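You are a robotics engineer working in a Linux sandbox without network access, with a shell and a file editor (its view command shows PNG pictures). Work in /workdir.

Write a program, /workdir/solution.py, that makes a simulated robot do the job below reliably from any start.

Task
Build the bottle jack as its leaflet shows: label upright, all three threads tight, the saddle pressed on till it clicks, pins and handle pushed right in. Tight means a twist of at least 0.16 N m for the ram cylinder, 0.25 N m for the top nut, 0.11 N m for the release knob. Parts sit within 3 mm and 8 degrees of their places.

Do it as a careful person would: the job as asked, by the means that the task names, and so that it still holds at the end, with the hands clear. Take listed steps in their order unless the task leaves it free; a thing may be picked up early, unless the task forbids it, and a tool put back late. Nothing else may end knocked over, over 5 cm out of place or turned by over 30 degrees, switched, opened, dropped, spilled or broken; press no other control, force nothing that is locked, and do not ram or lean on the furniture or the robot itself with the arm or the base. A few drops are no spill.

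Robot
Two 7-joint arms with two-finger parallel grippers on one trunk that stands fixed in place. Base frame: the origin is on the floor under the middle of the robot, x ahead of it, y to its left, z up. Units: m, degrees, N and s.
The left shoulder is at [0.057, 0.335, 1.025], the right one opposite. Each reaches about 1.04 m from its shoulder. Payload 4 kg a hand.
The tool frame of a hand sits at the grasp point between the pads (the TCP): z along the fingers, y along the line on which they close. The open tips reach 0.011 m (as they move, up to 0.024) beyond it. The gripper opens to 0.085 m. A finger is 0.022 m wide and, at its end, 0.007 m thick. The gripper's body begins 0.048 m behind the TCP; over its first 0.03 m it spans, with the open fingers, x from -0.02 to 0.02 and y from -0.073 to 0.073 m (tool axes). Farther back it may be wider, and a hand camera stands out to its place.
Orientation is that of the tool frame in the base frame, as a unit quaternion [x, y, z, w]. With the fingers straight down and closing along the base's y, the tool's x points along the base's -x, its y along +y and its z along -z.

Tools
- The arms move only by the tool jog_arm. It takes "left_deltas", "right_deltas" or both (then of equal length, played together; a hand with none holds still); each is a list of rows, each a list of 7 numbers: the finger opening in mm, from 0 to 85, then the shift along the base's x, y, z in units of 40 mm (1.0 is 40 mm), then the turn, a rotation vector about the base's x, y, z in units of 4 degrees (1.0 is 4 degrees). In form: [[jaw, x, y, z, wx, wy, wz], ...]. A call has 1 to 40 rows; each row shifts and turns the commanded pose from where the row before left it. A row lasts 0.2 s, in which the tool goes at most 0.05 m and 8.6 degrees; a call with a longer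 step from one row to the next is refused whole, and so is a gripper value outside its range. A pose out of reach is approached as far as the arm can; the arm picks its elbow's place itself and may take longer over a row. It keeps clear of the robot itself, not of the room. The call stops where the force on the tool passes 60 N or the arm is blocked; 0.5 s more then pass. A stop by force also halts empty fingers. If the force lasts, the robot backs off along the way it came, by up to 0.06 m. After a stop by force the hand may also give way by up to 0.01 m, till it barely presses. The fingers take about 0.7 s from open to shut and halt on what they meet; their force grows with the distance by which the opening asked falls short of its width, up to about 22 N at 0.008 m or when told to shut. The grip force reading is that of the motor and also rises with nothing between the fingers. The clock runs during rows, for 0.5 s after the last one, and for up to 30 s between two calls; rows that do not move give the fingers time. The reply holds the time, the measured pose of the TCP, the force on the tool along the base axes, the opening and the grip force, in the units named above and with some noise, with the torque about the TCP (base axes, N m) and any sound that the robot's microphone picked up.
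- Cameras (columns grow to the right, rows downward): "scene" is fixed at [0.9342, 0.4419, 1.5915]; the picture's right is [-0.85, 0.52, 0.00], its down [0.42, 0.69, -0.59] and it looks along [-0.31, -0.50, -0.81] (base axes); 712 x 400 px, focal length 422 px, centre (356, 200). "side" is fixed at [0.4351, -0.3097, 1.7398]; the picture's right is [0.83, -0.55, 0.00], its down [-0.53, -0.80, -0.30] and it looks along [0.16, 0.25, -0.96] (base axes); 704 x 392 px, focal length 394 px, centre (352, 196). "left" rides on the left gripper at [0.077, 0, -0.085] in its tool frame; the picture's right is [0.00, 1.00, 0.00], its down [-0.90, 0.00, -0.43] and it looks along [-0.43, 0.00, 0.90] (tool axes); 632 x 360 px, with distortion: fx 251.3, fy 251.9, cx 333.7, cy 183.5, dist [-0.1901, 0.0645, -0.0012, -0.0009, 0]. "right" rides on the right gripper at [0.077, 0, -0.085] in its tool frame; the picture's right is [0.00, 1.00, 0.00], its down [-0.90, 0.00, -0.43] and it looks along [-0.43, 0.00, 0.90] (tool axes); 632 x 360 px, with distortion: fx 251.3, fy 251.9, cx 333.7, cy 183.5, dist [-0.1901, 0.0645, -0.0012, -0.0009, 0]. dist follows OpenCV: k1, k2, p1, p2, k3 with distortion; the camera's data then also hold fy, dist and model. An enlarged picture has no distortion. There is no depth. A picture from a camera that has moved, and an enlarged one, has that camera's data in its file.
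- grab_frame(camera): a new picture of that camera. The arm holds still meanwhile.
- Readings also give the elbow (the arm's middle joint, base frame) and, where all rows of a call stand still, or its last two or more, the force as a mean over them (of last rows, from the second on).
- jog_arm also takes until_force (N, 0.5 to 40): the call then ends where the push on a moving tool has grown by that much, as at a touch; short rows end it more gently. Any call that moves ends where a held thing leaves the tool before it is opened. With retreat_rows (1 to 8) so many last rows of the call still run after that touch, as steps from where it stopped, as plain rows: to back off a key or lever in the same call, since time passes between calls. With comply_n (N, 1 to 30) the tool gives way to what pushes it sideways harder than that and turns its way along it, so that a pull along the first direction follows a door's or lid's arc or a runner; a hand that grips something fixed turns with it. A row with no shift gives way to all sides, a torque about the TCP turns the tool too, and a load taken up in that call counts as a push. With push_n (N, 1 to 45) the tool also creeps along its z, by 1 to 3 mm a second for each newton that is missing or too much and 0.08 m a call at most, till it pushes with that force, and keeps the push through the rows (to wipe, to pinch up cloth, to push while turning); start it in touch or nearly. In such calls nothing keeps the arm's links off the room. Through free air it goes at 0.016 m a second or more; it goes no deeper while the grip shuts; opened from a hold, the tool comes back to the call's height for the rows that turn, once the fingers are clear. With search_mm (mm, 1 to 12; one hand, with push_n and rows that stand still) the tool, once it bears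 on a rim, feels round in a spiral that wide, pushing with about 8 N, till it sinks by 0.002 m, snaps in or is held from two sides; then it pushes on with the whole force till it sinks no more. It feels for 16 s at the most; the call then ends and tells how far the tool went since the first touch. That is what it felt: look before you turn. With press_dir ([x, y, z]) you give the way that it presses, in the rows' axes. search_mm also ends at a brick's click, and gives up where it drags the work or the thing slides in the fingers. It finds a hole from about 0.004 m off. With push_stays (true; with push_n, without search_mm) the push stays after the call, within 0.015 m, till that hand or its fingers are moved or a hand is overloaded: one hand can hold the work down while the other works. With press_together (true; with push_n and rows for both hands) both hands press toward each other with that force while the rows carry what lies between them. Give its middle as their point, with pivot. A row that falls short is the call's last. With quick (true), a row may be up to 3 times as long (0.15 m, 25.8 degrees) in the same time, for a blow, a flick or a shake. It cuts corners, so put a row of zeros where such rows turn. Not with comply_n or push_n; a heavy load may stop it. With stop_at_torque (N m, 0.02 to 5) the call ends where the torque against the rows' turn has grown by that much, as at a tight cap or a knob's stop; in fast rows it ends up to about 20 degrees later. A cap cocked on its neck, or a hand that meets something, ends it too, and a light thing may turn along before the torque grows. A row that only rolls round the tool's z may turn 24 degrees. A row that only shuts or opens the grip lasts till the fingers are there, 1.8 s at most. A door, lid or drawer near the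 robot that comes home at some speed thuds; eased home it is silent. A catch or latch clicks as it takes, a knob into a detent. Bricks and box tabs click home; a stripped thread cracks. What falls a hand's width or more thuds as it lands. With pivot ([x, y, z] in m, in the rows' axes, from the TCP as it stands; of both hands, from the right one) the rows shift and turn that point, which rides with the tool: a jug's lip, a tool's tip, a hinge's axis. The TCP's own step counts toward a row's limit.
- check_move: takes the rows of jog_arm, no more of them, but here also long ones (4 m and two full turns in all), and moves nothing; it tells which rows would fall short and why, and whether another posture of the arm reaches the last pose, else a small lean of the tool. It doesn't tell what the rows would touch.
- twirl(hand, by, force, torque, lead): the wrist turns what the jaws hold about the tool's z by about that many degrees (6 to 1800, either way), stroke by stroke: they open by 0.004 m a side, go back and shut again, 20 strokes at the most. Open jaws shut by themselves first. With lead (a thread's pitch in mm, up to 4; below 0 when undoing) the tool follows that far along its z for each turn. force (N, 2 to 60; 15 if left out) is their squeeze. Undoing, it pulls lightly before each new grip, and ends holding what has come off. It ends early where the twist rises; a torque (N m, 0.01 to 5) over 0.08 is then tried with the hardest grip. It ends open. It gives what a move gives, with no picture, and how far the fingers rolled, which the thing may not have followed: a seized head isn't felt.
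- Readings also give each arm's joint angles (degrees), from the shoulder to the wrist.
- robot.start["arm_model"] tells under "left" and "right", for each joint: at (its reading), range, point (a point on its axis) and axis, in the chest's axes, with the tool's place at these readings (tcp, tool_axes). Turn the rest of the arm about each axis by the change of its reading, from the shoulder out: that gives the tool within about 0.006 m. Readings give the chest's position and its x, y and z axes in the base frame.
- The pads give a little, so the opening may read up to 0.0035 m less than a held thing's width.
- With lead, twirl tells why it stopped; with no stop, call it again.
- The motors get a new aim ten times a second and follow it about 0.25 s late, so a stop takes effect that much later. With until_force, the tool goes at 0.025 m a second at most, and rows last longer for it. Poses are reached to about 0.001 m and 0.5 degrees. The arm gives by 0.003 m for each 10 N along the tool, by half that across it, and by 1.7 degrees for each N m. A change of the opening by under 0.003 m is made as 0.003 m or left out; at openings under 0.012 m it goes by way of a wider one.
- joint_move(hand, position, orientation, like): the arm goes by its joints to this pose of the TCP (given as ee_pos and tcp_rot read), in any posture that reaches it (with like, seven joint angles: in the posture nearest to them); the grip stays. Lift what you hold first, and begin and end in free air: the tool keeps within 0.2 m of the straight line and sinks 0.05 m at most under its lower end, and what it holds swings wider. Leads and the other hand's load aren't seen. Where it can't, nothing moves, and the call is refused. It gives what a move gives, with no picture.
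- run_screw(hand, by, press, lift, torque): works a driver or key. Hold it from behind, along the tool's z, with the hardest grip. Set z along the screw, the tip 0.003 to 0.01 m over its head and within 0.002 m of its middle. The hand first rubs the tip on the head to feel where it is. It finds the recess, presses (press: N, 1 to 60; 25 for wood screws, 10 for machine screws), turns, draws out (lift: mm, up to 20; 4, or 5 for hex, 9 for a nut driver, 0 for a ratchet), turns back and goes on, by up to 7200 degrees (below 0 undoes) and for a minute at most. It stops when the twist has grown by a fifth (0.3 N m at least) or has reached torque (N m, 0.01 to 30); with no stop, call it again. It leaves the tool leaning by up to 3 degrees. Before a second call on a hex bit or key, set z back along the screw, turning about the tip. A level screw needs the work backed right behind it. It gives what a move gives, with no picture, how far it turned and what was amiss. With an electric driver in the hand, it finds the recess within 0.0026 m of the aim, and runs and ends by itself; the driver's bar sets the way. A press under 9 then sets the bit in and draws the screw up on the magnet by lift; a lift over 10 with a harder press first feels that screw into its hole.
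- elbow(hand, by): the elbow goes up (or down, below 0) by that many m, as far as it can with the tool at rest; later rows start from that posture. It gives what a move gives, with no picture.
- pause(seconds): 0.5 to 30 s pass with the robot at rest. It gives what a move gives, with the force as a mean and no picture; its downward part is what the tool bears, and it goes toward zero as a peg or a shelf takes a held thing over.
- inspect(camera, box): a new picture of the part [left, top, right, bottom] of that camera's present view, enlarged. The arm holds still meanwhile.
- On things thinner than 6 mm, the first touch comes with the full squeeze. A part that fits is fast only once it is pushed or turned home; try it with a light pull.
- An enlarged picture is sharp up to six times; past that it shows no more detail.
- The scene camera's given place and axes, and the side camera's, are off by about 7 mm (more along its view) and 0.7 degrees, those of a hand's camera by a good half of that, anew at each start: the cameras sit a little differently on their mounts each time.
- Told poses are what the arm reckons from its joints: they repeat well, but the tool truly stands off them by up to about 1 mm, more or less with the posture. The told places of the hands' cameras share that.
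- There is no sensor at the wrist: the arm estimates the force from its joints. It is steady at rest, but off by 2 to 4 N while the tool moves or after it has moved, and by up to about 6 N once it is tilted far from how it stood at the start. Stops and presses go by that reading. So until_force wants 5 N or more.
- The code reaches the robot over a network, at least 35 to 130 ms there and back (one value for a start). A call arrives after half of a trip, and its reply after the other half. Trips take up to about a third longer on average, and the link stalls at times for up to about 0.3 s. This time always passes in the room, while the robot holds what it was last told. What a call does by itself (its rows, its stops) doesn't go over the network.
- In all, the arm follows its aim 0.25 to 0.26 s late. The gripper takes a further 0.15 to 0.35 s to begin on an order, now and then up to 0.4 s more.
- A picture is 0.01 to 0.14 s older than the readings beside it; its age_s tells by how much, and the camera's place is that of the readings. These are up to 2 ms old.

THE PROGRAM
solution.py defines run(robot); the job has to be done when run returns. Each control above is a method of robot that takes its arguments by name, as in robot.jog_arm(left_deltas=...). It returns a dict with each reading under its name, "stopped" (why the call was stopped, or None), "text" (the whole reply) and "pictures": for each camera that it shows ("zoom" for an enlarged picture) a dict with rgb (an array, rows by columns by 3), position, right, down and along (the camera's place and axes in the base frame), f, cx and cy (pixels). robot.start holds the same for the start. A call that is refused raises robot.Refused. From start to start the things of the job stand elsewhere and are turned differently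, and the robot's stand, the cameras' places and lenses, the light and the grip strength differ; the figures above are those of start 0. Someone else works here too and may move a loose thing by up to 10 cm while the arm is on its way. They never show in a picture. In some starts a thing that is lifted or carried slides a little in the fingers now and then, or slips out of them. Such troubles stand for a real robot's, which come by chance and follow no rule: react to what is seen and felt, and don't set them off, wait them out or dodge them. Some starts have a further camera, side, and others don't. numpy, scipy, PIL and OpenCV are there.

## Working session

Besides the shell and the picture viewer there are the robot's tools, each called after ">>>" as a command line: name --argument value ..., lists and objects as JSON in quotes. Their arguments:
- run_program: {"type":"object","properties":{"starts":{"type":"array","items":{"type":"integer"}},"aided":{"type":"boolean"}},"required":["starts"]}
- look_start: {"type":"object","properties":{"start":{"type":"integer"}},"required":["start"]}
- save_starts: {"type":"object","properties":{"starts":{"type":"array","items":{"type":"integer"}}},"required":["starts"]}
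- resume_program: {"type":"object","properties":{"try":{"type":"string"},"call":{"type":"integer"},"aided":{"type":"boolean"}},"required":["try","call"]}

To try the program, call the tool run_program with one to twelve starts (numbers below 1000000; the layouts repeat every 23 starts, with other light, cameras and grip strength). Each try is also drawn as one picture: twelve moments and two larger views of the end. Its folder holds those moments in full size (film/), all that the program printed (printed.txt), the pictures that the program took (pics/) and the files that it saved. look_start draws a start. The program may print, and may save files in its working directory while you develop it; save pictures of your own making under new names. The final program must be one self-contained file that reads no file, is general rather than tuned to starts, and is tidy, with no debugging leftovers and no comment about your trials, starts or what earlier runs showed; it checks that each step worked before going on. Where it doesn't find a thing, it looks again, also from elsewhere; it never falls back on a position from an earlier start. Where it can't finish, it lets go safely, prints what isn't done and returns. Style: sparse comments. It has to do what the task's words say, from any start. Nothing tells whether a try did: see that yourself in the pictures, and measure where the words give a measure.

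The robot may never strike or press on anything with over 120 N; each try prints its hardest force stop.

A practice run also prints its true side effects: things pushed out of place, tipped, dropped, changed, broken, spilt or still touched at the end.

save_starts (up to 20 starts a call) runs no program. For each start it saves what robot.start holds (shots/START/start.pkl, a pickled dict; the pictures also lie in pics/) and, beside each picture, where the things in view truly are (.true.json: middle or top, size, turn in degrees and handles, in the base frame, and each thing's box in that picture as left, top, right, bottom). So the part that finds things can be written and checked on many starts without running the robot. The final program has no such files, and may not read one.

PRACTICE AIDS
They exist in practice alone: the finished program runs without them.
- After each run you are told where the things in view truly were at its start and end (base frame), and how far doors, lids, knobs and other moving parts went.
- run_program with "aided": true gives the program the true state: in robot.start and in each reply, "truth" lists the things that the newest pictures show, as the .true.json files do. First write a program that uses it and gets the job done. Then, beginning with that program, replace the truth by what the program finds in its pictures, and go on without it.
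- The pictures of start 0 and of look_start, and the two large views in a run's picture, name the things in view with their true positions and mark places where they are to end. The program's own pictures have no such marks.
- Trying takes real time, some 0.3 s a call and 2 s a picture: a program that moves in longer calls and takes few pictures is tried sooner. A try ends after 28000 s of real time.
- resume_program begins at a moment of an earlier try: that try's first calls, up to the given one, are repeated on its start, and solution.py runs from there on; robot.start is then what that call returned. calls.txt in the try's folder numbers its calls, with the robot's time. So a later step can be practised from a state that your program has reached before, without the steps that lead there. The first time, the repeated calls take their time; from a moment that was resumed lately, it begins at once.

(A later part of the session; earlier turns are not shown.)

```bash
cd /workdir && cat src/45_bench.py src/50_plan.py
```

```text
# ---------------------------------------------------------------- finding things

LOW, HIGH = (0.3, -0.58), (0.96, 0.48)
SURE, LIKELY, FAINT = 0.55, 0.42, 0.36


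def lying(thing, T, askew=False):
    return slack(shift(apply(T, thing.shape.centre)), *(((4, 4, 3), 6) if askew else ((4, 4, 0.25), (0.3, 0.3, 5))))


def levelled(T):
    return shift(*T[:2, 3], TABLE) @ turn(Z, yaw_of(T))


def nearest_fit(thing, starts, view, give, others, further=()):
    """The best fit from several starts; the first of them is preferred, the further ones are a last resort."""
    best = fit(thing.shape, starts[0], [view], give, others)
    for poses, spreads, enough, margin in ((starts, FINE, 0.65, 0.02), (further, COARSE, SURE, 0.12)):
        if best.score < enough:
            fits = [fit(thing.shape, T, [view], give, others, spreads) for T in poses]
            best = max([best, *fits], key=lambda f: f.score + margin * (f is best))
    return best


def label_pose(T, views, others):
    """The tank's pose with its label toward -x and upright, and whether an end of the label was in sight."""
    degrees, heights = np.arange(0, 360, 2), np.arange(23.5, 77)
    normals = circle(1, 0, len(degrees))
    points = apply(T, (28 * normals + heights[:, None, None] * Z) * MM).reshape(-1, 3)
    yellow = np.zeros(len(points))
    for view in views:
        facing = (unit(view.eye - points) * np.tile(normals @ T[:3, :3].T, (len(heights), 1))).sum(1) > 0.2
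        shows = facing & view.inside(view.project(points)[0]) & ~hidden(points, view.eye, [*view.screens, *others])
        r, g, b = ((view.colours(points) + 10) / view.white).T
        yellow += shows * ((g - b > 0.25 * r) * 1.0 - ((g < 0.65 * r) & (g - b < 0.15 * r)))
    windows = np.sign(yellow).reshape(len(heights), -1) @ (abs(wrap(degrees[:, None] - degrees)) < 63)
    votes = windows[6:-6].mean(0)
    likely = votes > votes.max() - 1.2
    middle = np.degrees(np.angle(np.exp(1j * np.radians(degrees[likely])).sum()))
    upright = (windows[-3:] - windows[:3]).mean(0)[votes.argmax()] > -15
    T = T @ turn(Z, middle + 180)
    return T if upright else T @ turn(X, 180, TANK.centre), likely.sum() < 6 and votes.max() > 6


class Bench:
    """What is known of the things on the bench. A thing's T is None while it is held or lost."""

    def __init__(self):
        self.things = {thing.name: thing for thing in catalogue()}
        self.fixtures = [thing for thing in self.things.values() if not isinstance(thing, Part)]
        self.parts = [thing for thing in self.things.values() if isinstance(thing, Part)]
        self.base, self.origin = self.things["base"], None

    def solids(self, *without):
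        return [s for thing in self.things.values() if thing not in without for s in thing.solids]

    def obstacles(self, *without):
        return self.solids(*without) + [s.moved(self.origin) for s in ROOM if self.origin is not None]

    def level(self, point):
        """The height of the top that lies under this point."""
        slabs = [thing.solids[0] for thing in self.fixtures if thing.T is not None]
        return max([s.high[2] for s in slabs if (abs(s.local(point)) < s.size)[:2].all()], default=TABLE)

    def put(self, thing, T):
        if thing is self.base and thing.T is not None:
            for part in self.parts:
                if part.fitted:
                    part.T = T @ inv(thing.T) @ part.T
        thing.T = T

    def gap(self, thing, T):
        """How far the thing at T is from touching anything; well below zero where something else is."""
        hull, centre = apply(T, thing.shape.hull), apply(T, thing.shape.centre)
        twins = [other for other in self.parts if other is not thing and other.shape is thing.shape and other.T is not None]
        return min(clearance(hull, [*self.solids(thing), EASEL.moved(self.origin)], 0.02).min(), hull[:, 2].min() - TABLE,
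                   *(2 * norm(other.centre - centre) - 0.025 for other in twins))

    def appraise(self, thing, T, views, spreads, by_colour=False, askew=False):
        """Fits the thing in each view by itself and scores the mean pose by its edges, its colour and past misses."""
        others = self.solids(thing)
        if askew:
            T = fit(thing.shape, T, views, lying(thing, T, True), others, spreads[:3]).T
        fits = [fit(thing.shape, T, [view], lying(thing, T), others, spreads) for view in views]
        weights = np.array([f.length for f in fits]) + 1e-9
        score = np.average([f.score for f in fits], weights=weights)
        trust = weights * np.array([f.score + 0.01 for f in fits]) ** 4
        T = blend(fits[0].T, fits[-1].T, trust[-1] / trust.sum())
        if by_colour or thing.soft:
            score *= min(0.3 + np.mean(sum((view.tinted(thing, f.T, others) for f, view in zip(fits, views)), []) or [0]), 1)
        if askew:
            score *= np.clip(1.2 - abs(self.gap(thing, T)) / (15 * MM), 0, 1)
        misses = sum(norm(miss - apply(T, thing.shape.centre)) < 10 * MM for miss in thing.misses)
        return Fit(T, score * 0.8 ** misses, weights.sum())

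    def claim(self, thing, mosaics):
        for view in mosaics:
            view.claim(thing.shape, self.appraise(thing, thing.T, [view], (2, 1)).T, self.solids(thing))

    def stays(self, thing, mosaics):
        """Whether the thing plainly is where it was last seen."""
        if thing.T is None:
            return False
        found = self.appraise(thing, thing.T, mosaics, (3, 1.6, 0.9), askew=thing.askew)
        if found.score < 0.5 or norm(apply(found.T, thing.shape.centre) - thing.centre) > 5 * MM:
            return False
        self.claim(thing, mosaics)
        return True

    def identify(self, thing, candidates, mosaics, arms, needed, by_colour=False, askew=False):
        """Takes the candidate that enlarged pictures bear out best, if one is good enough, and gives its score."""
        ranked = sorted((self.appraise(thing, T, mosaics, (3, 1.6, 0.9), by_colour, askew) for T in candidates), key=lambda f: -f.score)
        best = None
        for rough in ranked[:4]:
            if rough.score < 0.25 or best and best.score > rough.score - 0.05:
                break
            views = mosaics if thing in self.fixtures else [arm.shoot(apply(rough.T, thing.shape.hull), 6) for arm in arms]
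            found = rough if thing in self.fixtures else self.appraise(thing, rough.T, views, (2, 1, 0.6, 0.4), by_colour, askew)
            if found.score > (best.score if best else max(needed, thing.bar)):
                best, seen = found, views
        if not best:
            return 0
        T = label_pose(best.T, seen, self.solids(thing))[0] if thing.shape is TANK else best.T
        self.put(thing, levelled(T) if thing in self.fixtures else T)
        thing.askew = askew
        self.claim(thing, mosaics)
        return best.score

    def revisit(self, part, mosaics, arms):
        """Looks for a part where it lay last and in its seat."""
        board, seat = self.things[part.seat[0]].T, part.seat[1]
        places = ([] if part.T is None or part.askew else [part.T]) + ([] if board is None else [board @ seat])
        if not self.identify(part, places, mosaics, arms, LIKELY) and part.T is not None:
            part.vanish()

    def resting(self, thing, rests, level, mosaics):
        """Candidates for a thing that lies on a top at that level."""
        found = list(islice(hunt(thing, [(shift(z=level) @ T, span) for T, span in rests], mosaics, LOW, HIGH), 40))
        if thing in self.fixtures:
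            return [T @ turn(Z, a, thing.shape.centre) for T in found[:3] for a in (0, 180)]
        return [T for T in found if abs(self.level(apply(T, thing.shape.centre)) - level) < 3 * MM and self.gap(thing, T) > -5 * MM][:8]

    def leaning(self, part, near, mosaics):
        """Candidates for a part that is propped on something, near a point and up to 40 mm over it."""
        leans = [(shift(z=near[2] + 20 * MM) @ T, span) for T, span in part.leans]
        found = hunt(part, leans, mosaics, near[:2] - 0.085, near[:2] + 0.085, np.arange(-20, 21, 5) * MM)
        return list(islice((T for T in found if -6 * MM < self.gap(part, T) < 5 * MM), 16))

    def search(self, part, mosaics, arms):
        """Looks for a part in every way that it can lie."""
        resting = [T for level in (TABLE, TABLE + 18 * MM) for T in self.resting(part, part.rests, level, mosaics)]
        leaning = [] if part.last is None else self.leaning(part, np.r_[part.last[:2], TABLE], mosaics)
        if part.soft and part.offered:
            leaning += self.leaning(part, pos(self.base.T @ part.goal), mosaics)
        score = self.identify(part, resting, mosaics, arms, LIKELY, True)
        self.identify(part, leaning, mosaics, arms, max(score, LIKELY) + 0.04, True, True)

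    def survey(self, arms, due):
        """Looks over the table from where the hands are; due is the part that may have dropped into its place."""
        mosaics = [arm.overlook(LOW, HIGH) for arm in arms]
        for thing in self.fixtures:
            if not self.stays(thing, mosaics):
                self.identify(thing, self.resting(thing, thing.rests, TABLE, mosaics), mosaics, arms, LIKELY, True)
        if self.base.T is None:
            return
        self.origin = self.base.T if self.origin is None else self.origin
        for part in self.parts:
            if part.fitted:
                self.claim(part, mosaics)
            elif part is due or not self.stays(part, mosaics):
                self.revisit(part, mosaics, arms)
        place = self.base.T @ due.goal @ due.sag
        if due.T is None and due.offered and not due.soft:
            due.fitted = self.identify(due, [place @ mm(z=due.drop)], mosaics, arms, SURE) > 0
        missing = sorted((part for part in self.parts if part.T is None), key=lambda part: -part.shape.radius)
        for part in missing:
            if part.last is None:
                self.identify(part, self.resting(part, part.rests[:1], TABLE, mosaics), mosaics, arms, SURE, True)
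        for part in missing:
            if part.T is None:
                self.search(part, mosaics, arms)
        if due.offered and due.soft and due.T is not None:
            due.fitted = norm((due.centre - pos(place))[:2]) < 4 * MM and abs(due.T[2, 2]) > 0.93
        elif due.offered and due.soft:
            due.T, due.doubted = place, True
            due.fitted = any(self.height(due, arm, range(0, 17, 4)) is not None for arm in arms)
            due.T = due.T if due.fitted else None

    def spot(self, arm, thing):
        """Measures a lying thing from close by."""
        view = arm.shoot(apply(thing.T, thing.shape.hull), 14)
        starts = [mm(x, y) @ thing.T for x, y in product((0, -3, 3), repeat=2)]
        found = nearest_fit(thing, starts, view, lying(thing, thing.T, thing.askew), self.solids(thing))
        if found.score < thing.bar or thing.soft and np.mean(view.tinted(thing, found.T, []) or [1]) < 0.25:
            thing.misses.append(thing.centre)
            thing.vanish()
            raise Trouble(f"the {thing.name} is not where it was seen")
        thing.T = found.T

    def fit_base(self, arm, others):
        view = arm.shoot(apply(self.base.T, BASE.hull))
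        flat = levelled(self.base.T)
        starts = [shift(way) @ flat for way in (0 * Z, *circle(4 * MM, 0, 4))]
        further = [shift(way) @ flat for way in (*circle(10 * MM, 0, 6), *circle(20 * MM, 0, 10))]
        give = slack(flat @ mm(0, -34, 20), (2, 2, 0.5), (0.2, 0.2, 2))
        return nearest_fit(self.base, starts, view, give, [*self.solids(self.base), *others], further)

    def spot_base(self, arm, others=()):
        """Measures the base anew; where this hand sees little of it, the other one has to see it in its place."""
        found = self.fit_base(arm, others)
        if found.score > LIKELY:
            moved = apart(found.T, self.base.T)[0] > 8 * MM
            self.put(self.base, found.T)
            if moved:
                self.spot_base(arm, others)
        elif found.length > 60 * MM:
            found = self.fit_base(arm.partner, [*others, *arm.fingers(), *arm.bulk(arm.q)[:2]])
            if found.score < FAINT or apart(found.T, self.base.T)[0] > 5 * MM:
                raise Trouble("the base is not where it was seen")

    def spot_load(self, arm, view):
        """Measures how the held part sits in the fingers, where it may have slid or swung."""
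        part, T = arm.load, arm.T @ arm.held
        if part.soft:
            pinch = arm.T @ mm(-10, 0, tip_reach(4) - 1)
            found = fit(part.shape, T, [view], slack(pinch, (1, 0.3, 1), (2.5, 2.5, 2.5)), (), (2.5, *FINE))
            arm.held = inv(arm.T) @ (found.T if found.score > FAINT else T)
            return True
        pinch = arm.T @ mm(z=tip_reach(arm.opening) - 7)
        found = fit(part.shape, T, [view], slack(pinch, (0.8, 0.3, 0.4), (0.4, 0.8, 0.4)), (), FINE)
        if found.score < 0.65:
            starts = [mm(z=-down) @ turn(arm.T[:3, 1], swing, pos(pinch)) @ T for down in (0, 3, 6, 10) for swing in (0, -7, 7)]
            loose = nearest_fit(part, starts, view, slack(pinch, (4, 0.4, 4), (0.6, 8, 1)), ())
            found = loose if loose.score > found.score + 0.07 else found
        if found.score > 0.25:
            arm.held = inv(arm.T) @ found.T
        return found.score > 0.25

    def spot_place(self, arm):
        """Measures where the held part is to go on the jack."""
        part = arm.load
        into, load = self.things[part.into], part.shape.placed(arm.T @ arm.held)
        self.spot_base(arm, load)
        mouth = apply(self.base.T @ part.goal @ mm(z=part.entry), circle(0.035, 0, 8))
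        view = arm.shoot(mouth, 12)
        give = slack(shift(mouth.mean(0)), (1, 1, 0.3), (0.3, 0.3, 0.3 if into is self.base else 1))
        if into.shape is LEVER:
            into.T = self.base.T @ into.goal
            give = slack(into.T, (0.7, 0.7, 0.25), (0.25, 0.5, 2))
        found = fit(into.shape, into.T, [view], give, self.solids(into) + load, (2, *FINE))
        seen = found.T if found.score > LIKELY else into.T
        if into.shape is LEVER:
            return seen @ inv(into.goal) @ part.goal
        return shift(apply(seen @ inv(into.T), mouth.mean(0)) - mouth.mean(0)) @ self.base.T @ part.goal

    def height(self, part, arm, around):
        """How many mm short of its place a fitted part is, looked for at these heights; None if it is not there."""
        place = self.base.T @ part.goal @ part.sag
        place = frame(pos(place), part.T[:3, 1], place[:3, 2])
        view = arm.shoot(apply(place @ mm(z=np.mean(around)), part.shape.hull), 14)
        starts, others = [place @ mm(z=z) for z in around], self.solids(part)
        if part.soft:
            fits = [Fit(T, np.mean(view.tinted(part, T, others, 0.75 if part.doubted else 0.5) or [0]), 0) for T in starts]
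        else:
            give = slack(place, (0.6, 0.6, 6), (1, 1, 15 if part.shape is NUT else 2))
            if part.shape is HANDLE:
                give = slack(place, (0.8, 0.8, 6), (5, 5, 1))
            fits = [fit(part.shape, T, [view], give, others, COARSE[part.shape is not HANDLE:]) for T in starts]
        found = max(fits, key=lambda f: f.score)
        if found.score < FAINT:
            return None
        part.T = found.T
        return (inv(place) @ part.T)[2, 3] / MM

    def free_spots(self, part, count):
        """Spots on the table, some way apart, with the most room round them."""
        grid = apply(self.origin, np.array(list(product(range(-215, 140, 20), range(-400, 330, 20), [12]))) * MM)
        space = clearance(grid, self.obstacles(part), 0.1)
        space = np.minimum(space, (grid - pos(self.origin)) @ self.origin[:3, 0] + 0.265)
        worth = space - 0.15 * np.hypot(grid[:, 0] - 0.5, grid[:, 1])
        spots = []
        for i in np.argsort(-worth):
            if len(spots) < count and space[i] > 0.035 and all(norm(grid[i, :2] - other) > 0.05 for other in spots):
                spots.append(grid[i, :2])
        return spots


# ---------------------------------------------------------------- planning

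BACK = 40
HOVER = 12
Stance = namedtuple("Stance", "cost arm hold tool look postures")


def gaps(points, poses, solids, reach):
    """For each pose of the tool, how much room these points have to spare."""
    world = points[:, :3] @ poses[:, :3, :3].transpose(0, 2, 1) + poses[:, None, :3, 3]
    return (clearance(world, solids, reach + points[:, 3].max()) - points[:, 3]).min(1)


class Site:
    """A pose T at which to take hold of a part or let go of it, over a top at level, with the way out for the part.
    The target of a site on the jack is the point that the hand's camera has to see past the part."""

    def __init__(self, part, T, out, level, solids, toll=0.0, target=None, grips=None, sweep=0, lean=EYE):
        self.part, self.T, self.out, self.level, self.solids, self.toll = part, T @ lean, out, level, solids, toll
        self.target, self.grips, self.sweep, self.lean = target, grips or part.grips, sweep, lean
        self.estimates, self.stances = {}, {}

    def estimate(self, arm):
        """The cost of each hold at each spin, going by tilt, reach, balance and the top alone."""
        if arm not in self.estimates:
            grips, linkage = self.grips, arm.linkage
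            tools = self.T @ grips.tools
            tilt = np.degrees(np.arccos(np.clip(-tools[..., 2, 2], -1, 1)))
            wrist = linkage.wrist(tools)
            reach = np.max([np.linalg.norm(wrist + way, axis=-1) for way in (0, self.out, -BACK * MM * tools[..., :3, 2])], 0)
            lever = ((grips.spots - self.part.middle) @ self.T[:3, :3].T * np.cross(tools[..., :3, 1], Z)).sum(-1)
            lever = np.abs(lever) / (self.part.overhang * MM) * self.out.any()
            cost = grips.costs + (tilt / 55) ** 2 + (np.maximum(reach - 0.68, 0) / 0.035) ** 3 + lever ** 2
            cost += (np.maximum(-arm.side * wrist[..., 1] - 0.35, 0) / 0.15) ** 2
            ok = (tilt < 76) & (lever < 1.5)
            if self.target is not None:
                ok &= grips.fit_for_jack
                cost += 2 * np.maximum(tools[..., :3, 0] @ self.T[:3, 2], 0)
            elif self.out.any() and not self.part.soft:
                slant = np.abs(tools[..., 2, 1])
                ok &= slant < 0.6
                cost += 4 * slant + MAKESHIFT * (slant > 0.27)
            ok &= (reach < linkage.FARTHEST) & (np.linalg.norm(wrist, axis=-1) > linkage.NEAREST)
            corners, up = grips.corners[np.nonzero(ok)[1]], tools[ok][:, None, 2]
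            ok[ok] = ((corners[..., :3] * up[..., :3]).sum(-1) + up[..., 3] - corners[..., 3]).min(1, initial=9) > self.level
            self.estimates[arm] = np.where(ok, cost, np.inf).astype(np.float32)
        return self.estimates[arm]

    def stance(self, arm, index):
        """The best way for that arm to take that hold here, with all obstacles and its joints' limits weighed."""
        if (arm, index) not in self.stances:
            costs, best = self.estimate(arm)[:, index], Stance(np.inf, *[None] * 5)
            for spin in np.argsort(costs):
                if costs[spin] + 0.3 >= best.cost:
                    break
                found = self.weigh(arm, self.grips.holds[index], self.T @ self.grips.tools[spin, index], costs[spin])
                best = found if found and found.cost < best.cost else best
            self.stances[arm, index] = best
        return self.stances[arm, index]

    def weigh(self, arm, hold, tool, cost):
        near = [tool @ turn(Z, a) for a in np.linspace(0, self.sweep, 1 + abs(self.sweep) // 15)]
        near += [tool @ mm(z=-d) for d in (BACK / 2, BACK)]
        points = hand_points(round(hold.width + hold.gap), False)
        spare = gaps(points, np.array(near), self.solids, 6 * MM).min()
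        shut = gaps(hand_points(round(hold.width), False), tool[None], self.solids, 6 * MM)[0]
        if spare < 0 or self.out.any() and shut < (-0.9 if self.part.soft else 0.5) * MM:
            return None
        look = self.lookout(hold, tool)
        away = [shift(self.out / 2) @ tool, shift(self.out) @ tool, look] if self.out.any() else []
        if away and gaps(hand_points(round(hold.width), True), np.array(away), self.solids, MM).min() < 0:
            return None
        postures, strain = arm.linkage.postures(np.array([near[-1], *near[:-2], *away]))
        if len(postures):
            bones = arm.linkage.bones(arm.linkage.forward(postures.reshape(-1, 7))[1]).reshape(len(postures), -1, 3)
            apart_from = clearance(bones, arm.partner.bulk(arm.partner.home), 0.12) - 0.025
            free = np.min([clearance(bones, self.solids, 0.1), bones[..., 2] - TABLE, apart_from], (0, 2)) > 0.075
            postures, strain = postures[free], strain[free]
        if not len(postures) or arm.linkage.reach(look) > arm.linkage.FARTHEST:
            return None
        high = points[apply(tool, points[:, :3])[:, 2] > self.level + 9 * MM]
        crowding = max(1 - gaps(high, tool[None], self.solids, 6 * MM)[0] / (6 * MM), 0)
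        return Stance(cost + crowding + strain.min() / 2, arm, hold, tool, look, postures[strain < strain.min() + 0.7])

    def lookout(self, hold, tool):
        """Where the hand waits with the part: at the end of the way out, or beside it so that the target shows."""
        hover = shift(self.out) @ tool
        if self.target is None:
            return hover
        axis = self.T[:3, 2]
        aside = unit(np.cross(axis, np.cross(axis, tool[:3, 0])))
        screens = [s.moved(hover) for s in gripper(round(hold.width))[0]] + self.part.shape.placed(shift(self.out) @ self.T)
        offsets = np.r_[np.outer((0, 12, 24, 36), aside), np.outer((26, -26), np.cross(axis, aside))] * MM
        seen = ~hidden(self.target - offsets - aside * 3 * MM, pos(hover @ MOUNT), screens)
        free = clearance(apply(shift(self.out) @ self.T, self.part.shape.hull) + offsets[:, None], self.solids, 5 * MM).min(1) > 4 * MM
        return shift(offsets[(seen & free).argmax()]) @ hover

    def best(self, arms):
        """The best stance here over all holds."""
        choices = sorted((cost, k, index) for k, arm in enumerate(arms) for index, cost in enumerate(self.estimate(arm).min(0)))
        best = Stance(np.inf, *[None] * 5)
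        for cost, k, index in choices:
            if cost + 0.3 >= best.cost:
                break
            best = min(best, self.stance(arms[k], index), key=lambda stance: stance.cost)
        return best


Move = namedtuple("Move", "total start end pick place")


def first_move(starts, stops, goals, arms):
    """The first move of the cheapest chain of up to three that takes a part from a start over stops to a goal."""
    sites = starts + stops + goals
    costs = np.array([[site.estimate(arm).min(0) + 0.5 for arm in arms] for site in sites])
    shape, costs = costs.shape[1:], costs.reshape(len(sites), -1)
    tolls, known = np.array([site.toll for site in sites]), set()
    for _ in range(2500):
        at, legs, ends = np.where(np.arange(len(sites)) < len(starts), tolls, np.inf), [], []
        for _ in range(3 if stops else 1):
            taken = at[:, None] + costs
            given = taken.min(0) + costs
            at = given.min(1) + tolls
            legs.append((taken.argmin(0), given.argmin(1)))
            ends.append(at[-len(goals):].copy())
            at[:len(starts)] = at[-len(goals):] = np.inf
        last, goal = np.unravel_index(np.argmin(ends), np.shape(ends))
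        if ends[last][goal] == np.inf:
            return None
        site, chain = len(sites) - len(goals) + goal, []
        for came, holds in legs[last::-1]:
            chain += [(site, holds[site]), (came[holds[site]], holds[site])]
            site = chain[-1][0]

        def stance(site, hold):
            k, index = np.unravel_index(hold, shape)
            return sites[site].stance(arms[k], index)
        fresh = [link for link in [chain[0], *chain[:0:-1]] if link not in known]
        if not fresh:
            return Move(ends[last][goal], sites[chain[-1][0]], sites[chain[-2][0]], stance(*chain[-1]), stance(*chain[-2]))
        known.add(fresh[0])
        costs[fresh[0]] = stance(*fresh[0]).cost
    return None


def find_route(arm, targets, solids):
    """Postures that take the arm, and what it holds, to one of the target postures clear of everything."""
    linkage, points = arm.linkage, hand_points(round(arm.opening), True)
    if arm.load:
        points = np.r_[points, np.c_[apply(arm.held, arm.load.shape.hull[::3]), 0 * arm.load.shape.hull[::3, 0]]]
    solids = solids + [block(-700, 700, -900, 900, -100, 0, shift(0.9, 0, TABLE))]
    targets = sorted(targets, key=lambda q: np.abs(q - arm.q).max() + np.abs(q - arm.q).sum() / 3)

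    start = linkage.bones(linkage.forward(arm.q)[1])
    berth, nearest = min(0.06, clearance(start, solids, 0.1).min() - 3 * MM), min(0.12, start[0, -1, 0] - 3 * MM)

    def passes(a, b, ends, spare, ramp):
        tools, joints, _ = linkage.forward(np.linspace(a, b, int(np.abs(b - a).max() / 2.5) + 2))
        gone = np.abs(tools[:, None] - ends)[..., :3, :].max(2) @ (0.04, 0.04, 0.04, 1)
        need = np.minimum((spare + ramp * gone).min(1), 25 * MM)
        bones = linkage.bones(joints)
        return ((linkage.reach(tools[1:]) < 0.733).all() and (bones[:, -1, 0] > nearest).all()
                and clearance(bones, solids, 0.1).min() > berth and (gaps(points, tools, solids, 25 * MM) >= need).all())

    def lifted(q, rise, back):
        tool = linkage.forward(q)[0][0]
        inward = -unit(linkage.wrist(tool) * (1, 1, 0)) * (linkage.reach(tool) > 0.62)
        return linkage.raised(q, rise * unit(Z + inward / 3 - back * tool[:3, 2]))

    rng = np.random.default_rng(0)
    rises = [(0, 0), (0.06, 0), (0, 0.06), (0.06, 0.06), (0.12, 0.06), (0.06, 0.12), (0.14, 0.14), (0.22, 0.22)]
    for k, (first, second) in enumerate(rises + list(rng.uniform(0.03, 0.25, (60, 2)))):
        for q, back in product(targets[:2], (0, 4)):
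            ends = linkage.forward([arm.q, q])[0]
            spare = gaps(points, ends, solids, 25 * MM)
            spare = np.minimum(spare * 0.6, (spare[0], 25 * MM)) - MM
            vias = [lifted(end, rise, back) for end, rise in ((arm.q, first), (q, second)) if rise]
            if k >= len(rises):
                vias.insert(1, lifted(np.mean(vias, axis=0) + rng.normal(0, 12, 7), 0.1, 0))
            if all(passes(a, b, ends, spare, 3 / (15 + k)) for a, b in zip([arm.q, *vias], [*vias, q])):
                return [*vias, q]
    raise Trouble(f"there is no clear way for the {arm.name} arm")
```

```bash
cd /workdir && cat src/20_vision.py src/90_dev.py exp/chaos.py
```

```text
# ---------------------------------------------------------------- pictures

GREY, BLACK, RED, YELLOW, TAN, BLUE = range(6)


def direction(normals):
    return np.round(np.arctan2(normals[:, 1], normals[:, 0]) * 12 / np.pi).astype(int) % 12


def camera_pose(picture):
    return frame(picture["position"], picture["down"], picture["along"])


class View:
    """An undistorted picture with its camera's pose and the solids that stand in its way."""

    def __init__(self, picture, T, screens=(), white=None):
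        self.rgb, self.white = picture["rgb"], white
        self.f, self.centre = picture["f"], np.array([picture["cx"], picture["cy"]]) - 0.5
        self.T, self.screens = T, list(screens)
        self.size = np.array(self.rgb.shape[1::-1])
        self.blank = np.zeros(self.rgb.shape[:2], bool)
        self.levels, self.stacks, self.masks = {}, {}, {}

    @property
    def eye(self):
        return self.T[:3, 3]

    def project(self, points):
        c = (points - self.eye) @ self.T[:3, :3]
        depth = np.maximum(c[..., 2], 0.01)
        return c[..., :2] / depth[..., None] * self.f + self.centre, depth

    def inside(self, uv, border=3):
        column, row = np.clip(uv, 0, self.size - 1).astype(int).T
        return ((uv > border) & (uv < self.size - 1 - border)).all(-1) & ~self.blank[row, column]

    def colours(self, points):
        uv = self.project(points)[0].astype(np.float32).reshape(len(points), -1, 2)
        rgb = cv2.remap(self.rgb, uv, None, cv2.INTER_LINEAR, borderMode=cv2.BORDER_REPLICATE)
        return rgb.reshape(points.shape).astype(float)

    def tints(self, colours, black=0.75):
        r, g, b = np.moveaxis((colours + 10.0) / self.white, -1, 0)
        return np.select([r > 1.6 * g, g > 1.58 * b, r > 1.45 * b, b > 1.35 * r, g < black], [RED, YELLOW, TAN, BLUE, BLACK], GREY)

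    def tinted(self, thing, T, others, black=0.75):
        """For each point that shows of the thing at T, whether it has one of the thing's colours."""
        skin = apply(T, thing.skin)
        shows = self.inside(self.project(skin)[0]) & ~hidden(skin, self.eye, thing.shape.placed(T) + self.screens + others)
        return list(np.isin(self.tints(self.colours(skin[shows]), black), thing.tints)) if shows.any() else []

    def neutral(self):
        pixels = self.rgb[::4, ::4][~self.blank[::4, ::4]] + 10.0
        order = np.argsort(pixels[:, 0] / pixels[:, 2])
        return np.median(pixels[order[len(order) // 10:len(order) // 3]], axis=0)

    def slopes(self, level):
        """Slopes of log brightness in each colour at half size per level, in units of the picture's grain."""
        if level not in self.levels:
            image = self.rgb.astype(np.float32)
            for _ in range(level):
                image = cv2.pyrDown(image)
            image = np.log(cv2.GaussianBlur(image, (0, 0), 0.6 if level else 1.0) + 30)
            gx, gy = (cv2.Sobel(image, cv2.CV_32F, k, 1 - k, scale=0.125) for k in (1, 0))
            grain = max(np.percentile(np.sqrt((gx * gx + gy * gy).sum(2)), 35), 0.003)
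            self.levels[level] = gx / grain, gy / grain
        return self.levels[level]

    def keep_shared(self, other):
        """Drops the edges that another picture of the same size does not have in the same place."""
        for level in range(4):
            own, theirs = np.array(self.slopes(level)), np.array(other.slopes(level))
            self.levels[level] = np.where((own ** 2).sum((0, 3), keepdims=True) < (theirs ** 2).sum((0, 3), keepdims=True), own, theirs)

    def unseen(self, level):
        return np.pad(self.blank[::2 ** level, ::2 ** level], 1, constant_values=True)

    def outlines(self, level):
        """For each of twelve directions, how much an edge stands out near each pixel."""
        if level not in self.stacks:
            gx, gy = self.slopes(level)
            xx, xy, yy = (gx * gx).sum(2), (gx * gy).sum(2), (gy * gy).sum(2)
            layers = []
            for a in np.radians(np.arange(0, 180, 15)):
                across = np.maximum(xx * np.cos(a) ** 2 + xy * np.sin(2 * a) + yy * np.sin(a) ** 2, 0)
                clean = np.maximum(np.sqrt(across) - 1.5 * np.sqrt(np.maximum(xx + yy - across, 0)), 0) ** 2
                near = cv2.dilate((clean / (clean + 9)).astype(np.float32), np.ones((3, 3)))
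                layers.append(np.pad(near - 0.7 * cv2.GaussianBlur(near, (0, 0), 6), 1))
            self.stacks[level] = np.where(self.unseen(level), np.float32(0.15), layers)
        return self.stacks[level]

    def patches(self, tints, level):
        """Where one of these colours is near, on the same grid as the outlines."""
        if (tints, level) not in self.masks:
            mask = np.isin(self.tints(self.rgb), tints).astype(np.float32)
            for _ in range(level):
                mask = cv2.pyrDown(mask)
            self.masks[tints, level] = np.maximum(np.pad(cv2.dilate(mask, np.ones((3, 3))), 1), self.unseen(level))[None]
        return self.masks[tints, level]

    def claim(self, shape, T, others):
        """Takes the edges of a known thing out of the search for the others."""
        uv, normal, _, _, inside = self.lay(T, shape.seen(T, self.eye, others))
        stack = self.outlines(1)
        layers, (columns, rows) = direction(normal[inside]), np.round(uv[inside] / 2).astype(int).T + 1
        for k, i, j in product((-1, 0, 1), range(-2, 3), range(-2, 3)):
            stack[(layers + k) % 12, rows + i, columns + j] = 0

    def lay(self, T, edges):
        """Where the edges fall in the picture: points, normals, depths and weights, and which fall inside."""
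        at = apply(T, edges.at)
        uv, depth = self.project(at)
        tangent = self.project(at + edges.along @ T[:3, :3].T * 1e-4)[0] - uv
        foreshortening = np.minimum(np.linalg.norm(tangent, axis=1) * depth / self.f / 1e-4, 1)
        normal = unit(tangent)[:, ::-1] * (1, -1)
        return uv, normal, depth, edges.weight * foreshortening, self.inside(uv) & (depth > 0.02)

    def search(self, uv, normal, spread):
        """The offset along each normal to the edge that the picture shows near it, and how sure that is."""
        level = int(np.clip(np.log2(max(spread, 1) / 1.8), 0, 3))
        scale = 2 ** level
        spread = max(spread / scale, 1.1)
        steps = np.arange(-int(2.5 * spread) - 2, int(2.5 * spread) + 3)
        line = uv[:, None] / scale + normal[:, None] * steps[:, None]
        tangent = (normal[:, ::-1] * (1, -1))[:, None]
        gx, gy = (sum(cv2.remap(g, (line + k * tangent).astype(np.float32), None, cv2.INTER_LINEAR)
                      for k in (-1.5, 0, 1.5)) / 3 for g in self.slopes(level))
        nx, ny = normal[:, None, None, 0], normal[:, None, None, 1]
        across = np.linalg.norm(gx * nx + gy * ny, axis=2)
        lengthwise = np.linalg.norm(gy * nx - gx * ny, axis=2)[:, 1:-1]
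        a, b, c = across[:, :-2], across[:, 1:-1], across[:, 2:]
        offset = steps[1:-1] + np.clip(0.5 * (c - a) / np.maximum(2 * b - a - c, 1e-6), -0.5, 0.5)
        clean = np.maximum(b - 1.5 * lengthwise, 0) * (b >= a) * (b > c)
        strength = clean ** 2 / (clean ** 2 + 9)
        near = strength * np.exp(-0.5 * (offset / spread) ** 2)
        pull = near * np.sqrt(clean)
        return scale * (pull * offset).sum(1) / (pull.sum(1) + 1e-9), near.max(1)


Fit = namedtuple("Fit", "T score length")
COARSE = (4, 2.5, 1.5, 0.8, 0.45, 0.3)
FINE = (1.5, 0.8, 0.45, 0.3)


def match(view, T, edges, spread):
    """For each edge sample: how a small motion of the shape shifts it, how far off it is, its weight and sureness.
    The last column of the motion is a swelling of the whole outline."""
    uv, normal, depth, weight, inside = view.lay(T, edges)
    if inside.sum() < 4:
        return np.zeros((0, 7)), np.zeros(0), np.zeros(0), np.zeros(0)
    uv, normal, depth, weight, at = (a[inside] for a in (uv, normal, depth, weight, edges.at))
    offset, sure = view.search(uv, normal, spread * view.f / np.median(depth))
    pull = np.c_[normal, -(normal * (uv - view.centre)).sum(1) / view.f] @ view.T[:3, :3].T @ T[:3, :3]
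    swell = (normal * (uv - uv.mean(0))).sum(1)
    return np.c_[pull, np.cross(at, pull), unit(swell) * len(swell) ** 0.5], offset * depth / view.f, weight, sure


def solve(measure, T, give, spreads, swell=0.25):
    """Moves T, held to its start by give, till the matches that measure(T, spread) lists agree.
    The outline may look swell mm too large or small, so its size says little about its distance."""
    start, spring = T, give @ adjoint(T)
    stiffness = block_diag(spring.T @ spring, (swell * MM) ** -2)
    for spread in np.repeat(spreads, 3) * MM:
        J, off, weight, sure = map(np.concatenate, zip(*measure(T, spread)))
        w = weight * sure / (6 * MM * spread ** 2)
        H = J.T @ (J * w[:, None]) + stiffness
        T = T @ from_twist(np.linalg.solve(H, J.T @ (w * off) - stiffness[:, :6] @ twist_of(inv(start) @ T))[:6])
    overall, floor = weight @ sure / (weight.sum() + 5 * MM), np.eye(3) * (0.02 * weight.sum() + MM)
    found, expected = (J[:, :3].T @ (J[:, :3] * w[:, None]) for w in (weight * sure, weight))
    weakest = np.linalg.eigvals(np.linalg.solve(expected + floor, found + overall * floor)).real.min()
    return Fit(T, float(overall + weakest) / 2, float(weight.sum()))


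def fit(shape, T, views, give, others=(), spreads=COARSE):
    shown = {}

    def measure(T, spread):
        if spread not in shown:
            shown[spread] = [shape.seen(T, v.eye, [*v.screens, *others], 600) for v in views]
        return [match(v, T, edges, spread) for v, edges in zip(views, shown[spread])]
    return solve(measure, T, give, spreads)


def mosaic(views, low, high, level, pixel=0.8 * MM):
    """Joins pictures taken from one spot into one that looks straight down on the area from low to high."""
    eye = views[0].eye
    grid = np.stack(np.meshgrid(np.arange(high[1], low[1], -pixel), np.arange(high[0], low[0], -pixel)), -1)
    points = np.dstack([grid[..., ::-1], np.full(grid.shape[:2], level)]).astype(np.float32)
    total, weights = np.zeros(points.shape, np.float32), np.zeros(points.shape[:2], np.float32)
    for view in views:
        uv = view.project(points)[0].astype(np.float32)
        weight = np.clip(np.minimum(uv, view.size - 1 - uv).min(2), 0, 40) ** 2 * view.f ** 2
        total += cv2.remap(view.rgb, uv, None, cv2.INTER_LINEAR) * weight[..., None]
        weights += weight
    picture = {"rgb": (total / np.maximum(weights, 1e-9)[..., None]).astype(np.uint8), "f": (eye[2] - level) / pixel,
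               "cx": (high[1] - eye[1]) / pixel + 0.5, "cy": (high[0] - eye[0]) / pixel + 0.5}
    view = View(picture, frame(eye, -X, -Z), views[0].screens)
    screened = hidden(points.reshape(-1, 3), eye, view.screens).reshape(weights.shape)
    view.blank = cv2.dilate((screened | (weights == 0)).astype(np.uint8), np.ones((11, 11))) > 0
    return view


def vote(thing, T, view, xs, ys, level):
    """How well the edges and colours of a mosaic bear out the thing at T, shifted by each of xs and each of ys."""
    def gather(stack, layers, uv, depth):
        rows, columns = (np.clip(np.round((uv[:, [k]] - np.outer(view.f / depth, steps)) / 2 ** level) + 1, 0, size - 1).astype(int)
                         for k, steps, size in zip((1, 0), (xs, ys), stack.shape[1:]))
        return stack.take(((layers * stack.shape[1] + rows) * stack.shape[2])[:, :, None] + columns[:, None])

    uv, normal, depth, weight, _ = view.lay(T, thing.shape.seen(T, view.eye, count=72))
    edges = np.tensordot(weight / (weight.sum() + 1e-9), gather(view.outlines(level), direction(normal)[:, None], uv, depth), 1)
    skin = view.project(apply(T, thing.skin[::len(thing.skin) // 16 + 1]))
    return edges * np.minimum(0.3 + gather(view.patches(thing.tints, level), 0, *skin).mean(0), 1)


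def hunt(thing, rests, views, low, high, lifts=(0,)):
    """Yields the likeliest poses of the thing between low and high first.
    Each rest is a pose, which may lie higher or lower by the lifts, and how far to turn it."""
    shape, level = thing.shape, 2 if thing.shape.radius > 0.1 else 1
    step, found, best = 1.2 * MM * 2 ** level, [], []
    cells = np.ceil((np.array(high) - low) / (0.35 if level == 2 else 0.19)).astype(int)
    xs, ys = (np.array_split(np.arange(a, b, step), n) for a, b, n in zip(low, high, cells))

    def lifted(votes, eye, height, lift):
        rows, columns = (np.round(((v - e) / (1 - lift / (eye[2] - height)) + e - v[0]) / step).astype(int) for v, e in zip((x, y), eye))
        return votes.take(rows, 0, mode="clip").take(columns, 1, mode="clip")

    for rest, span in rests:
        width, height = np.linalg.norm(apply(rest, shape.hull)[:, :2], axis=1).max(), apply(rest, shape.centre)[2]
        for yaw in np.linspace(0, span, int(np.radians(span) * width / (2 * step)) + 1, endpoint=False):
            for x, y in product(xs, ys):
                T = shift(x.mean(), y.mean()) @ turn(Z, yaw) @ rest
                maps = [vote(thing, T, view, x - x.mean(), y - y.mean(), level) for view in views]
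                votes = np.array([sum(lifted(m, view.eye, height, lift) for m, view in zip(maps, views)) for lift in lifts])
                for _ in range(2):
                    k, i, j = np.unravel_index(votes.argmax(), votes.shape)
                    found.append((votes[k, i, j], shift(x[i] - x.mean(), y[j] - y.mean(), lifts[k]) @ T))
                    votes[:, max(i - 5, 0):i + 6, max(j - 5, 0):j + 6] = -1
    for _, T in sorted(found, key=lambda f: -f[0])[:600]:
        if all(norm(apply(T - B, shape.centre)) > 12 * MM or apart(T, B)[1] > 20 for B in best):
            best.append(T)
            yield T


# ---------------------------------------------------------------- DEV ONLY
import pickle, time, traceback
exec_truth = None
class Dev:
    truth = {}; calls = 0; clock = 0; rec = []; t0 = time.time(); log = None; troubles = []
def say(*a):
    Dev.log = Dev.log or open("log.txt", "w")
    print(f"{Dev.calls:4d} {Dev.clock:5.0f}", *a, file=Dev.log, flush=True)
class Spy:
    def __init__(s, r): s.r = r; s.start = r.start; s.Refused = r.Refused
    def __getattr__(s, n):
        f = getattr(s.r, n)
        def g(**k):
            out = f(**k); Dev.calls += 1; Dev.clock = out.get("clock", Dev.clock)
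            tr = out.get("truth")
            if tr is not None and n == "inspect": Dev.now = tr["things"] if isinstance(tr, dict) else tr
            heard = re.findall(r"heard[^\n]*", out["text"])
            if n == "twirl": say("  twirl", re.findall(r"rolled: \S+|stopped: [^\n]{0,70}", out["text"]), np.round(out[k["hand"] + "_ee_pos"], 4), out[k["hand"] + "_ft_torque"])
            elif out["stopped"] or heard: say("  ", n, re.sub(r"the force on the tool changed by as much as was asked", "touch", out["stopped"] or "")[:90], heard, [out.get(h + "_contact_force") for h in ("left", "right") if h + "_deltas" in k])
            return out
        return g
Dev.now = []; Dev.limit = 6
def err(thing, T):
    c = apply(T, thing.shape.centre); ts = [t for t in Dev.now if t["name"] == NAMES.get(thing.name, thing.name)]
    if not ts: return ""
    t = min(ts, key=lambda t: norm(c - t["centre"])); return f"e{np.round((c - t['centre']) * 1000, 1)} y{t['yaw']:.0f} t{t['tilt']}"
def v3(v): return str(np.round(np.array(v) * 1000, 1))
def wrapm(cls, name):
    def deco(g):
        f = getattr(cls, name); setattr(cls, name, lambda *a, **k: g(f, *a, **k))
    return deco
_fit = fit; Dev.fits = []
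def fit(shape, T, views, give, others=(), spreads=COARSE):
    f = _fit(shape, T, views, give, others, spreads); Dev.fits.append(f); return f
def scores():
    s = [round(float(f.score), 2) for f in Dev.fits]; Dev.fits = []; return f"s{s[0]}/{max(s)}x{len(s)}" if s else ""
def keep(kind, **k): Dev.rec.append(dict(kind=kind, call=Dev.calls, truth=Dev.now, **k))
def state(b): return {n: (t.T, t.fitted) for n, t in b.things.items()}
@wrapm(Arm, "enlarge")
def _(f, arm, *a):
    v = f(arm, *a); Dev.rec.append(dict(kind="shot", call=Dev.calls, truth=Dev.now, f=v.f, centre=v.centre, T=v.T, tool=arm.T, opening=arm.opening, white=v.white, arm=arm.name)); return v
@wrapm(Arm, "overlook")
def _(f, arm, *a):
    v = f(arm, *a); keep("mosaic", png=cv2.imencode(".png", v.rgb)[1], blank=np.packbits(v.blank), f=v.f, centre=v.centre, T=v.T, tool=arm.T, white=v.white); return v
@wrapm(Arm, "calibrate")
def _(f, arm):
    ok = f(arm); d = inv(MOUNT) @ arm.mount; say("calibrate", arm.name, ok, v3(pos(d)), np.degrees(rotvec(d)).round(2)); return ok
@wrapm(Bench, "appraise")
def _(f, b, thing, T, views, spreads, *a, **k):
    r = f(b, thing, T, views, spreads, *a, **k); Dev.app.append((len(spreads), float(r.score))); return r
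Dev.app = []
@wrapm(Bench, "identify")
def _(f, b, thing, cands, *a):
    Dev.app = []; ok = f(b, thing, cands, *a); Dev.fits = []
    say(" identify", thing.name, round(ok, 2), "askew" * (len(a) > 4), "rough", sorted([round(s, 2) for n, s in Dev.app if n == 3], reverse=True)[:4], "zoom", [round(s, 2) for n, s in Dev.app if n == 4], (v3(thing.centre) + f" yaw {yaw_of(thing.T):.0f} t{angle(thing.T[:3, 2], Z):.0f} " + err(thing, thing.T)) if ok else ""); return ok
@wrapm(Bench, "survey")
def _(f, b, arms, due):
    t = time.time(); keep("survey", state=state(b), due=due.name); f(b, arms, due); say(f"survey {time.time() - t:.0f}s missing", [t.name for t in b.things.values() if t.T is None])
@wrapm(Bench, "spot")
def _(f, b, arm, thing):
    T = thing.T; Dev.fits = []; keep("spot", state=state(b), name=thing.name)
    try: f(b, arm, thing)
    finally: say(" spot", thing.name, scores(), "" if thing.T is None else "moved " + v3(thing.centre - apply(T, thing.shape.centre)) + " " + err(thing, thing.T))
@wrapm(Bench, "spot_base")
def _(f, b, arm, *a):
    T = b.base.T; Dev.fits = []; keep("base", state=state(b))
    try: f(b, arm, *a)
    finally: say("  base", scores(), "moved", v3(pos(b.base.T) - pos(T)), f"yaw {yaw_of(b.base.T):.1f}", err(b.base, b.base.T))
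@wrapm(Bench, "spot_load")
def _(f, b, arm, view):
    H = arm.held; Dev.fits = []; keep("load", state=state(b), name=arm.load.name, held=H); ok = f(b, arm, view); p = arm.load
    say("  load", p.name, ok, scores(), "slid", v3(apply(arm.held - H, p.shape.centre)), np.degrees(rotvec(arm.held @ inv(H))).round(1), err(p, arm.T @ arm.held)); return ok
@wrapm(Bench, "spot_place")
def _(f, b, arm):
    P = f(b, arm)
    if P is not None: d = inv(b.base.T @ arm.load.goal) @ P; say("  place", scores(), v3(pos(P) - pos(b.base.T @ arm.load.goal)), np.degrees(rotvec(d)).round(1))
    return P
@wrapm(Bench, "height")
def _(f, b, part, arm, around):
    Dev.fits = []; keep("height", state=state(b), name=part.name, around=around); h = f(b, part, arm, around); say(" height", part.name, h and round(h, 1), scores(), err(part, part.T)); return h
@wrapm(Job, "plan")
def _(f, job, part):
    t = time.time(); m = f(job, part); tl = lambda T: round(angle(T[:3, 2], -Z))
    say(f"PLAN {part.name} {'to goal' if m.end.target is not None else 'to stop ' + v3(pos(m.end.T))} {m.pick.arm.name} tilt {tl(m.pick.tool)}/{tl(m.place.tool)} w{m.pick.hold.width} cost {m.total:.1f} {time.time() - t:.0f}s"); return m
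@wrapm(Job, "squeeze")
def _(f, job, arm, part, hold):
    Dev.grips = []
    try: f(job, arm, part, hold)
    finally: say("  squeeze", Dev.grips, "F", arm.force, "off", v3(pos(inv(arm.T) @ arm.aim)))
Dev.grips = []
@wrapm(Arm, "grip")
def _(f, arm, o):
    f(arm, o); Dev.grips.append((round(float(o), 1), round(arm.opening, 1), arm.squeeze))
RESUME = None
ARM = ("mount", "white", "jaw", "held", "hold", "engaged")
def dump(job, part):
    b = job.bench; s = Dev.start
    d = dict(start={k: s[k] for k in ("arm_model", "chest position", "chest axes")}, lens={a.name: {**a.lens, "rgb": a.lens["rgb"].shape} for a in job.arms},
             arms=[{k: getattr(a, k) for k in ("mount", "white", "jaw", "aim")} for a in job.arms], origin=b.origin, surveys=job.surveys, part=part.name, call=Dev.calls,
             things={n: {k: v for k, v in vars(t).items() if k in ("T", "fitted", "misses", "either_end", "offered", "doubted", "askew", "last")} for n, t in b.things.items()})
    pickle.dump(d, open(f"state_{Dev.calls}.pkl", "wb"))
@wrapm(Job, "install")
def _(f, job, part):
    if Dev.skip and Dev.skip != part.name: return
    Dev.skip = None; say("INSTALL", part.name); f(job, part); Dev.done.append(part.name)
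@wrapm(Job, "plan")
def _(f, job, part):
    dump(job, part); return f(job, part)
@wrapm(Job, "finish")
def _(f, job, part):
    dump(job, part); say(" finish"); return f(job, part)
@wrapm(Job, "survey")
def _(f, job, part):
    dump(job, part); return f(job, part)
Dev.skip = None; Dev.done = []
def make(robot):
    spy = Spy(robot)
    if not RESUME: Dev.start = spy.start; return Job(spy)
    import base64; d = pickle.loads(base64.b64decode(RESUME)); Dev.skip, Dev.calls = d["part"], d["call"]
    Dev.start = spy.start = {**robot.start, **d["start"], "pictures": {n: {**l, "rgb": np.zeros(l["rgb"], np.uint8)} for n, l in d["lens"].items()}}
    job = Job(spy); job.prepare = lambda: None; job.surveys, job.bench.origin = d["surveys"], d["origin"]
    for a, v in zip(job.arms, d["arms"]): vars(a).update(v)
    for n, v in d["things"].items(): vars(job.bench.things[n]).update(v)
    return job
EXPERIMENT = None
@wrapm(Job, "let_go")
def _(f, job, arm):
    p = arm.load; L = inv(job.bench.base.T @ p.goal) @ arm.T @ arm.held; say("  let go at", v3(pos(L)), "F", arm.force); f(job, arm)
@wrapm(Arm, "glide")
def _(f, arm, legs, *a):
    ok = f(arm, legs, *a)
    if len(legs) == 5 and not ok and arm.load: say("   stuck at", v3(pos(inv(Dev.job.bench.base.T @ arm.load.goal) @ arm.T @ arm.held)), "entry", arm.load.entry)
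    return ok
@wrapm(Job, "__init__")
def _(f, job, robot): Dev.job = job; f(job, robot)
@wrapm(Arm, "bear")
def _(f, arm, way, force, *k):
    a = arm.T; trace = []; mv = arm.move; F0 = arm.force
    def move(*x): r = mv(*x); trace.append(f"{np.round((pos(arm.T) - pos(a)) * 1000, 1).tolist()}{np.round(arm.force - F0).astype(int).tolist()}".replace(", ", " ")); return r
    arm.move = move
    try: return f(arm, way, force, *k)
    finally: del arm.move; say("  bear", force, np.round(k, 1), len(trace), "click" * arm.clicked, *trace[::-1][:2][::-1]); say("   trace", *trace)
@wrapm(Job, "press")
def _(f, job, part, *a):
    r = f(job, part, *a); say(" press", part.name, a[1], round(r[1], 1)); return r
_label = label_pose
def label_pose(T, views, others):
    r = _label(T, views, others); say("  label", round(yaw_of(r[0])), r[0][2, 2] > 0, r[1]); return r
_print = print
def print(*a, **k):
    if "file" not in k:
        say("!!", *a); Dev.troubles.append(a); _print(Dev.calls, *a)
        if len(Dev.troubles) == Dev.limit: raise KeyboardInterrupt
        return
    _print(*a, **k)
def run(robot):
    np.set_printoptions(suppress=True, linewidth=200)
    try: (EXPERIMENT or Job.run)(make(robot))
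    except KeyboardInterrupt: pass
    except Exception: _print(traceback.format_exc()[-250:]); say(traceback.format_exc())
    pickle.dump(Dev.rec, open("rec.pkl", "wb")); _print(f"done {len(Dev.done)} calls {Dev.calls} clock {Dev.clock:.0f} real {time.time() - Dev.t0:.0f}")
Dev.limit = 22; Dev.chaos = None
@wrapm(Job, "travel")
def _(f, job, arm, postures, T):
    if Dev.chaos is None:
        Dev.rng = np.random.default_rng(int(abs(job.arms[0].mount[0, 3]) * 1e8) % 100000)
        Dev.chaos = set(Dev.rng.choice([p.name for p in job.bench.parts], 5, replace=False))
    if not arm.load or arm.load.name not in Dev.chaos: return f(job, arm, postures, T)
    Dev.chaos.remove(arm.load.name); job.park(arm.partner); rng = Dev.rng
    path = [arm.q, *find_route(arm, postures, job.bench.obstacles() + arm.partner.bulk(arm.partner.q))]
    qs = np.concatenate([np.linspace(p, q, int(np.abs(p - q).max() / 3) + 2) for p, q in zip(path, path[1:])])
    k = int(rng.uniform(0, 1) ** 1.5 * (len(qs) - 3))
    for q in path[1:]:
        if np.abs(qs - q).max(1).argmin() < k: arm.swing(q)
    if k: arm.swing(qs[k])
    way = unit(pos(arm.linkage.forward(qs[min(k + 2, len(qs) - 1)])[0][0]) - pos(arm.T)) * rng.uniform(0.1, 0.4); way[2] = max(way[2], 0)
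    part, lost = arm.load, arm.T @ arm.held; arm.load = None; arm.jaw = min(arm.opening + 14, 85)
    arm.jog([np.r_[way, 0, 0, 0]] * 3, None); part.vanish(lost); say("CHAOS", part.name, v3(part.last))
    raise Trouble("chaos")
```

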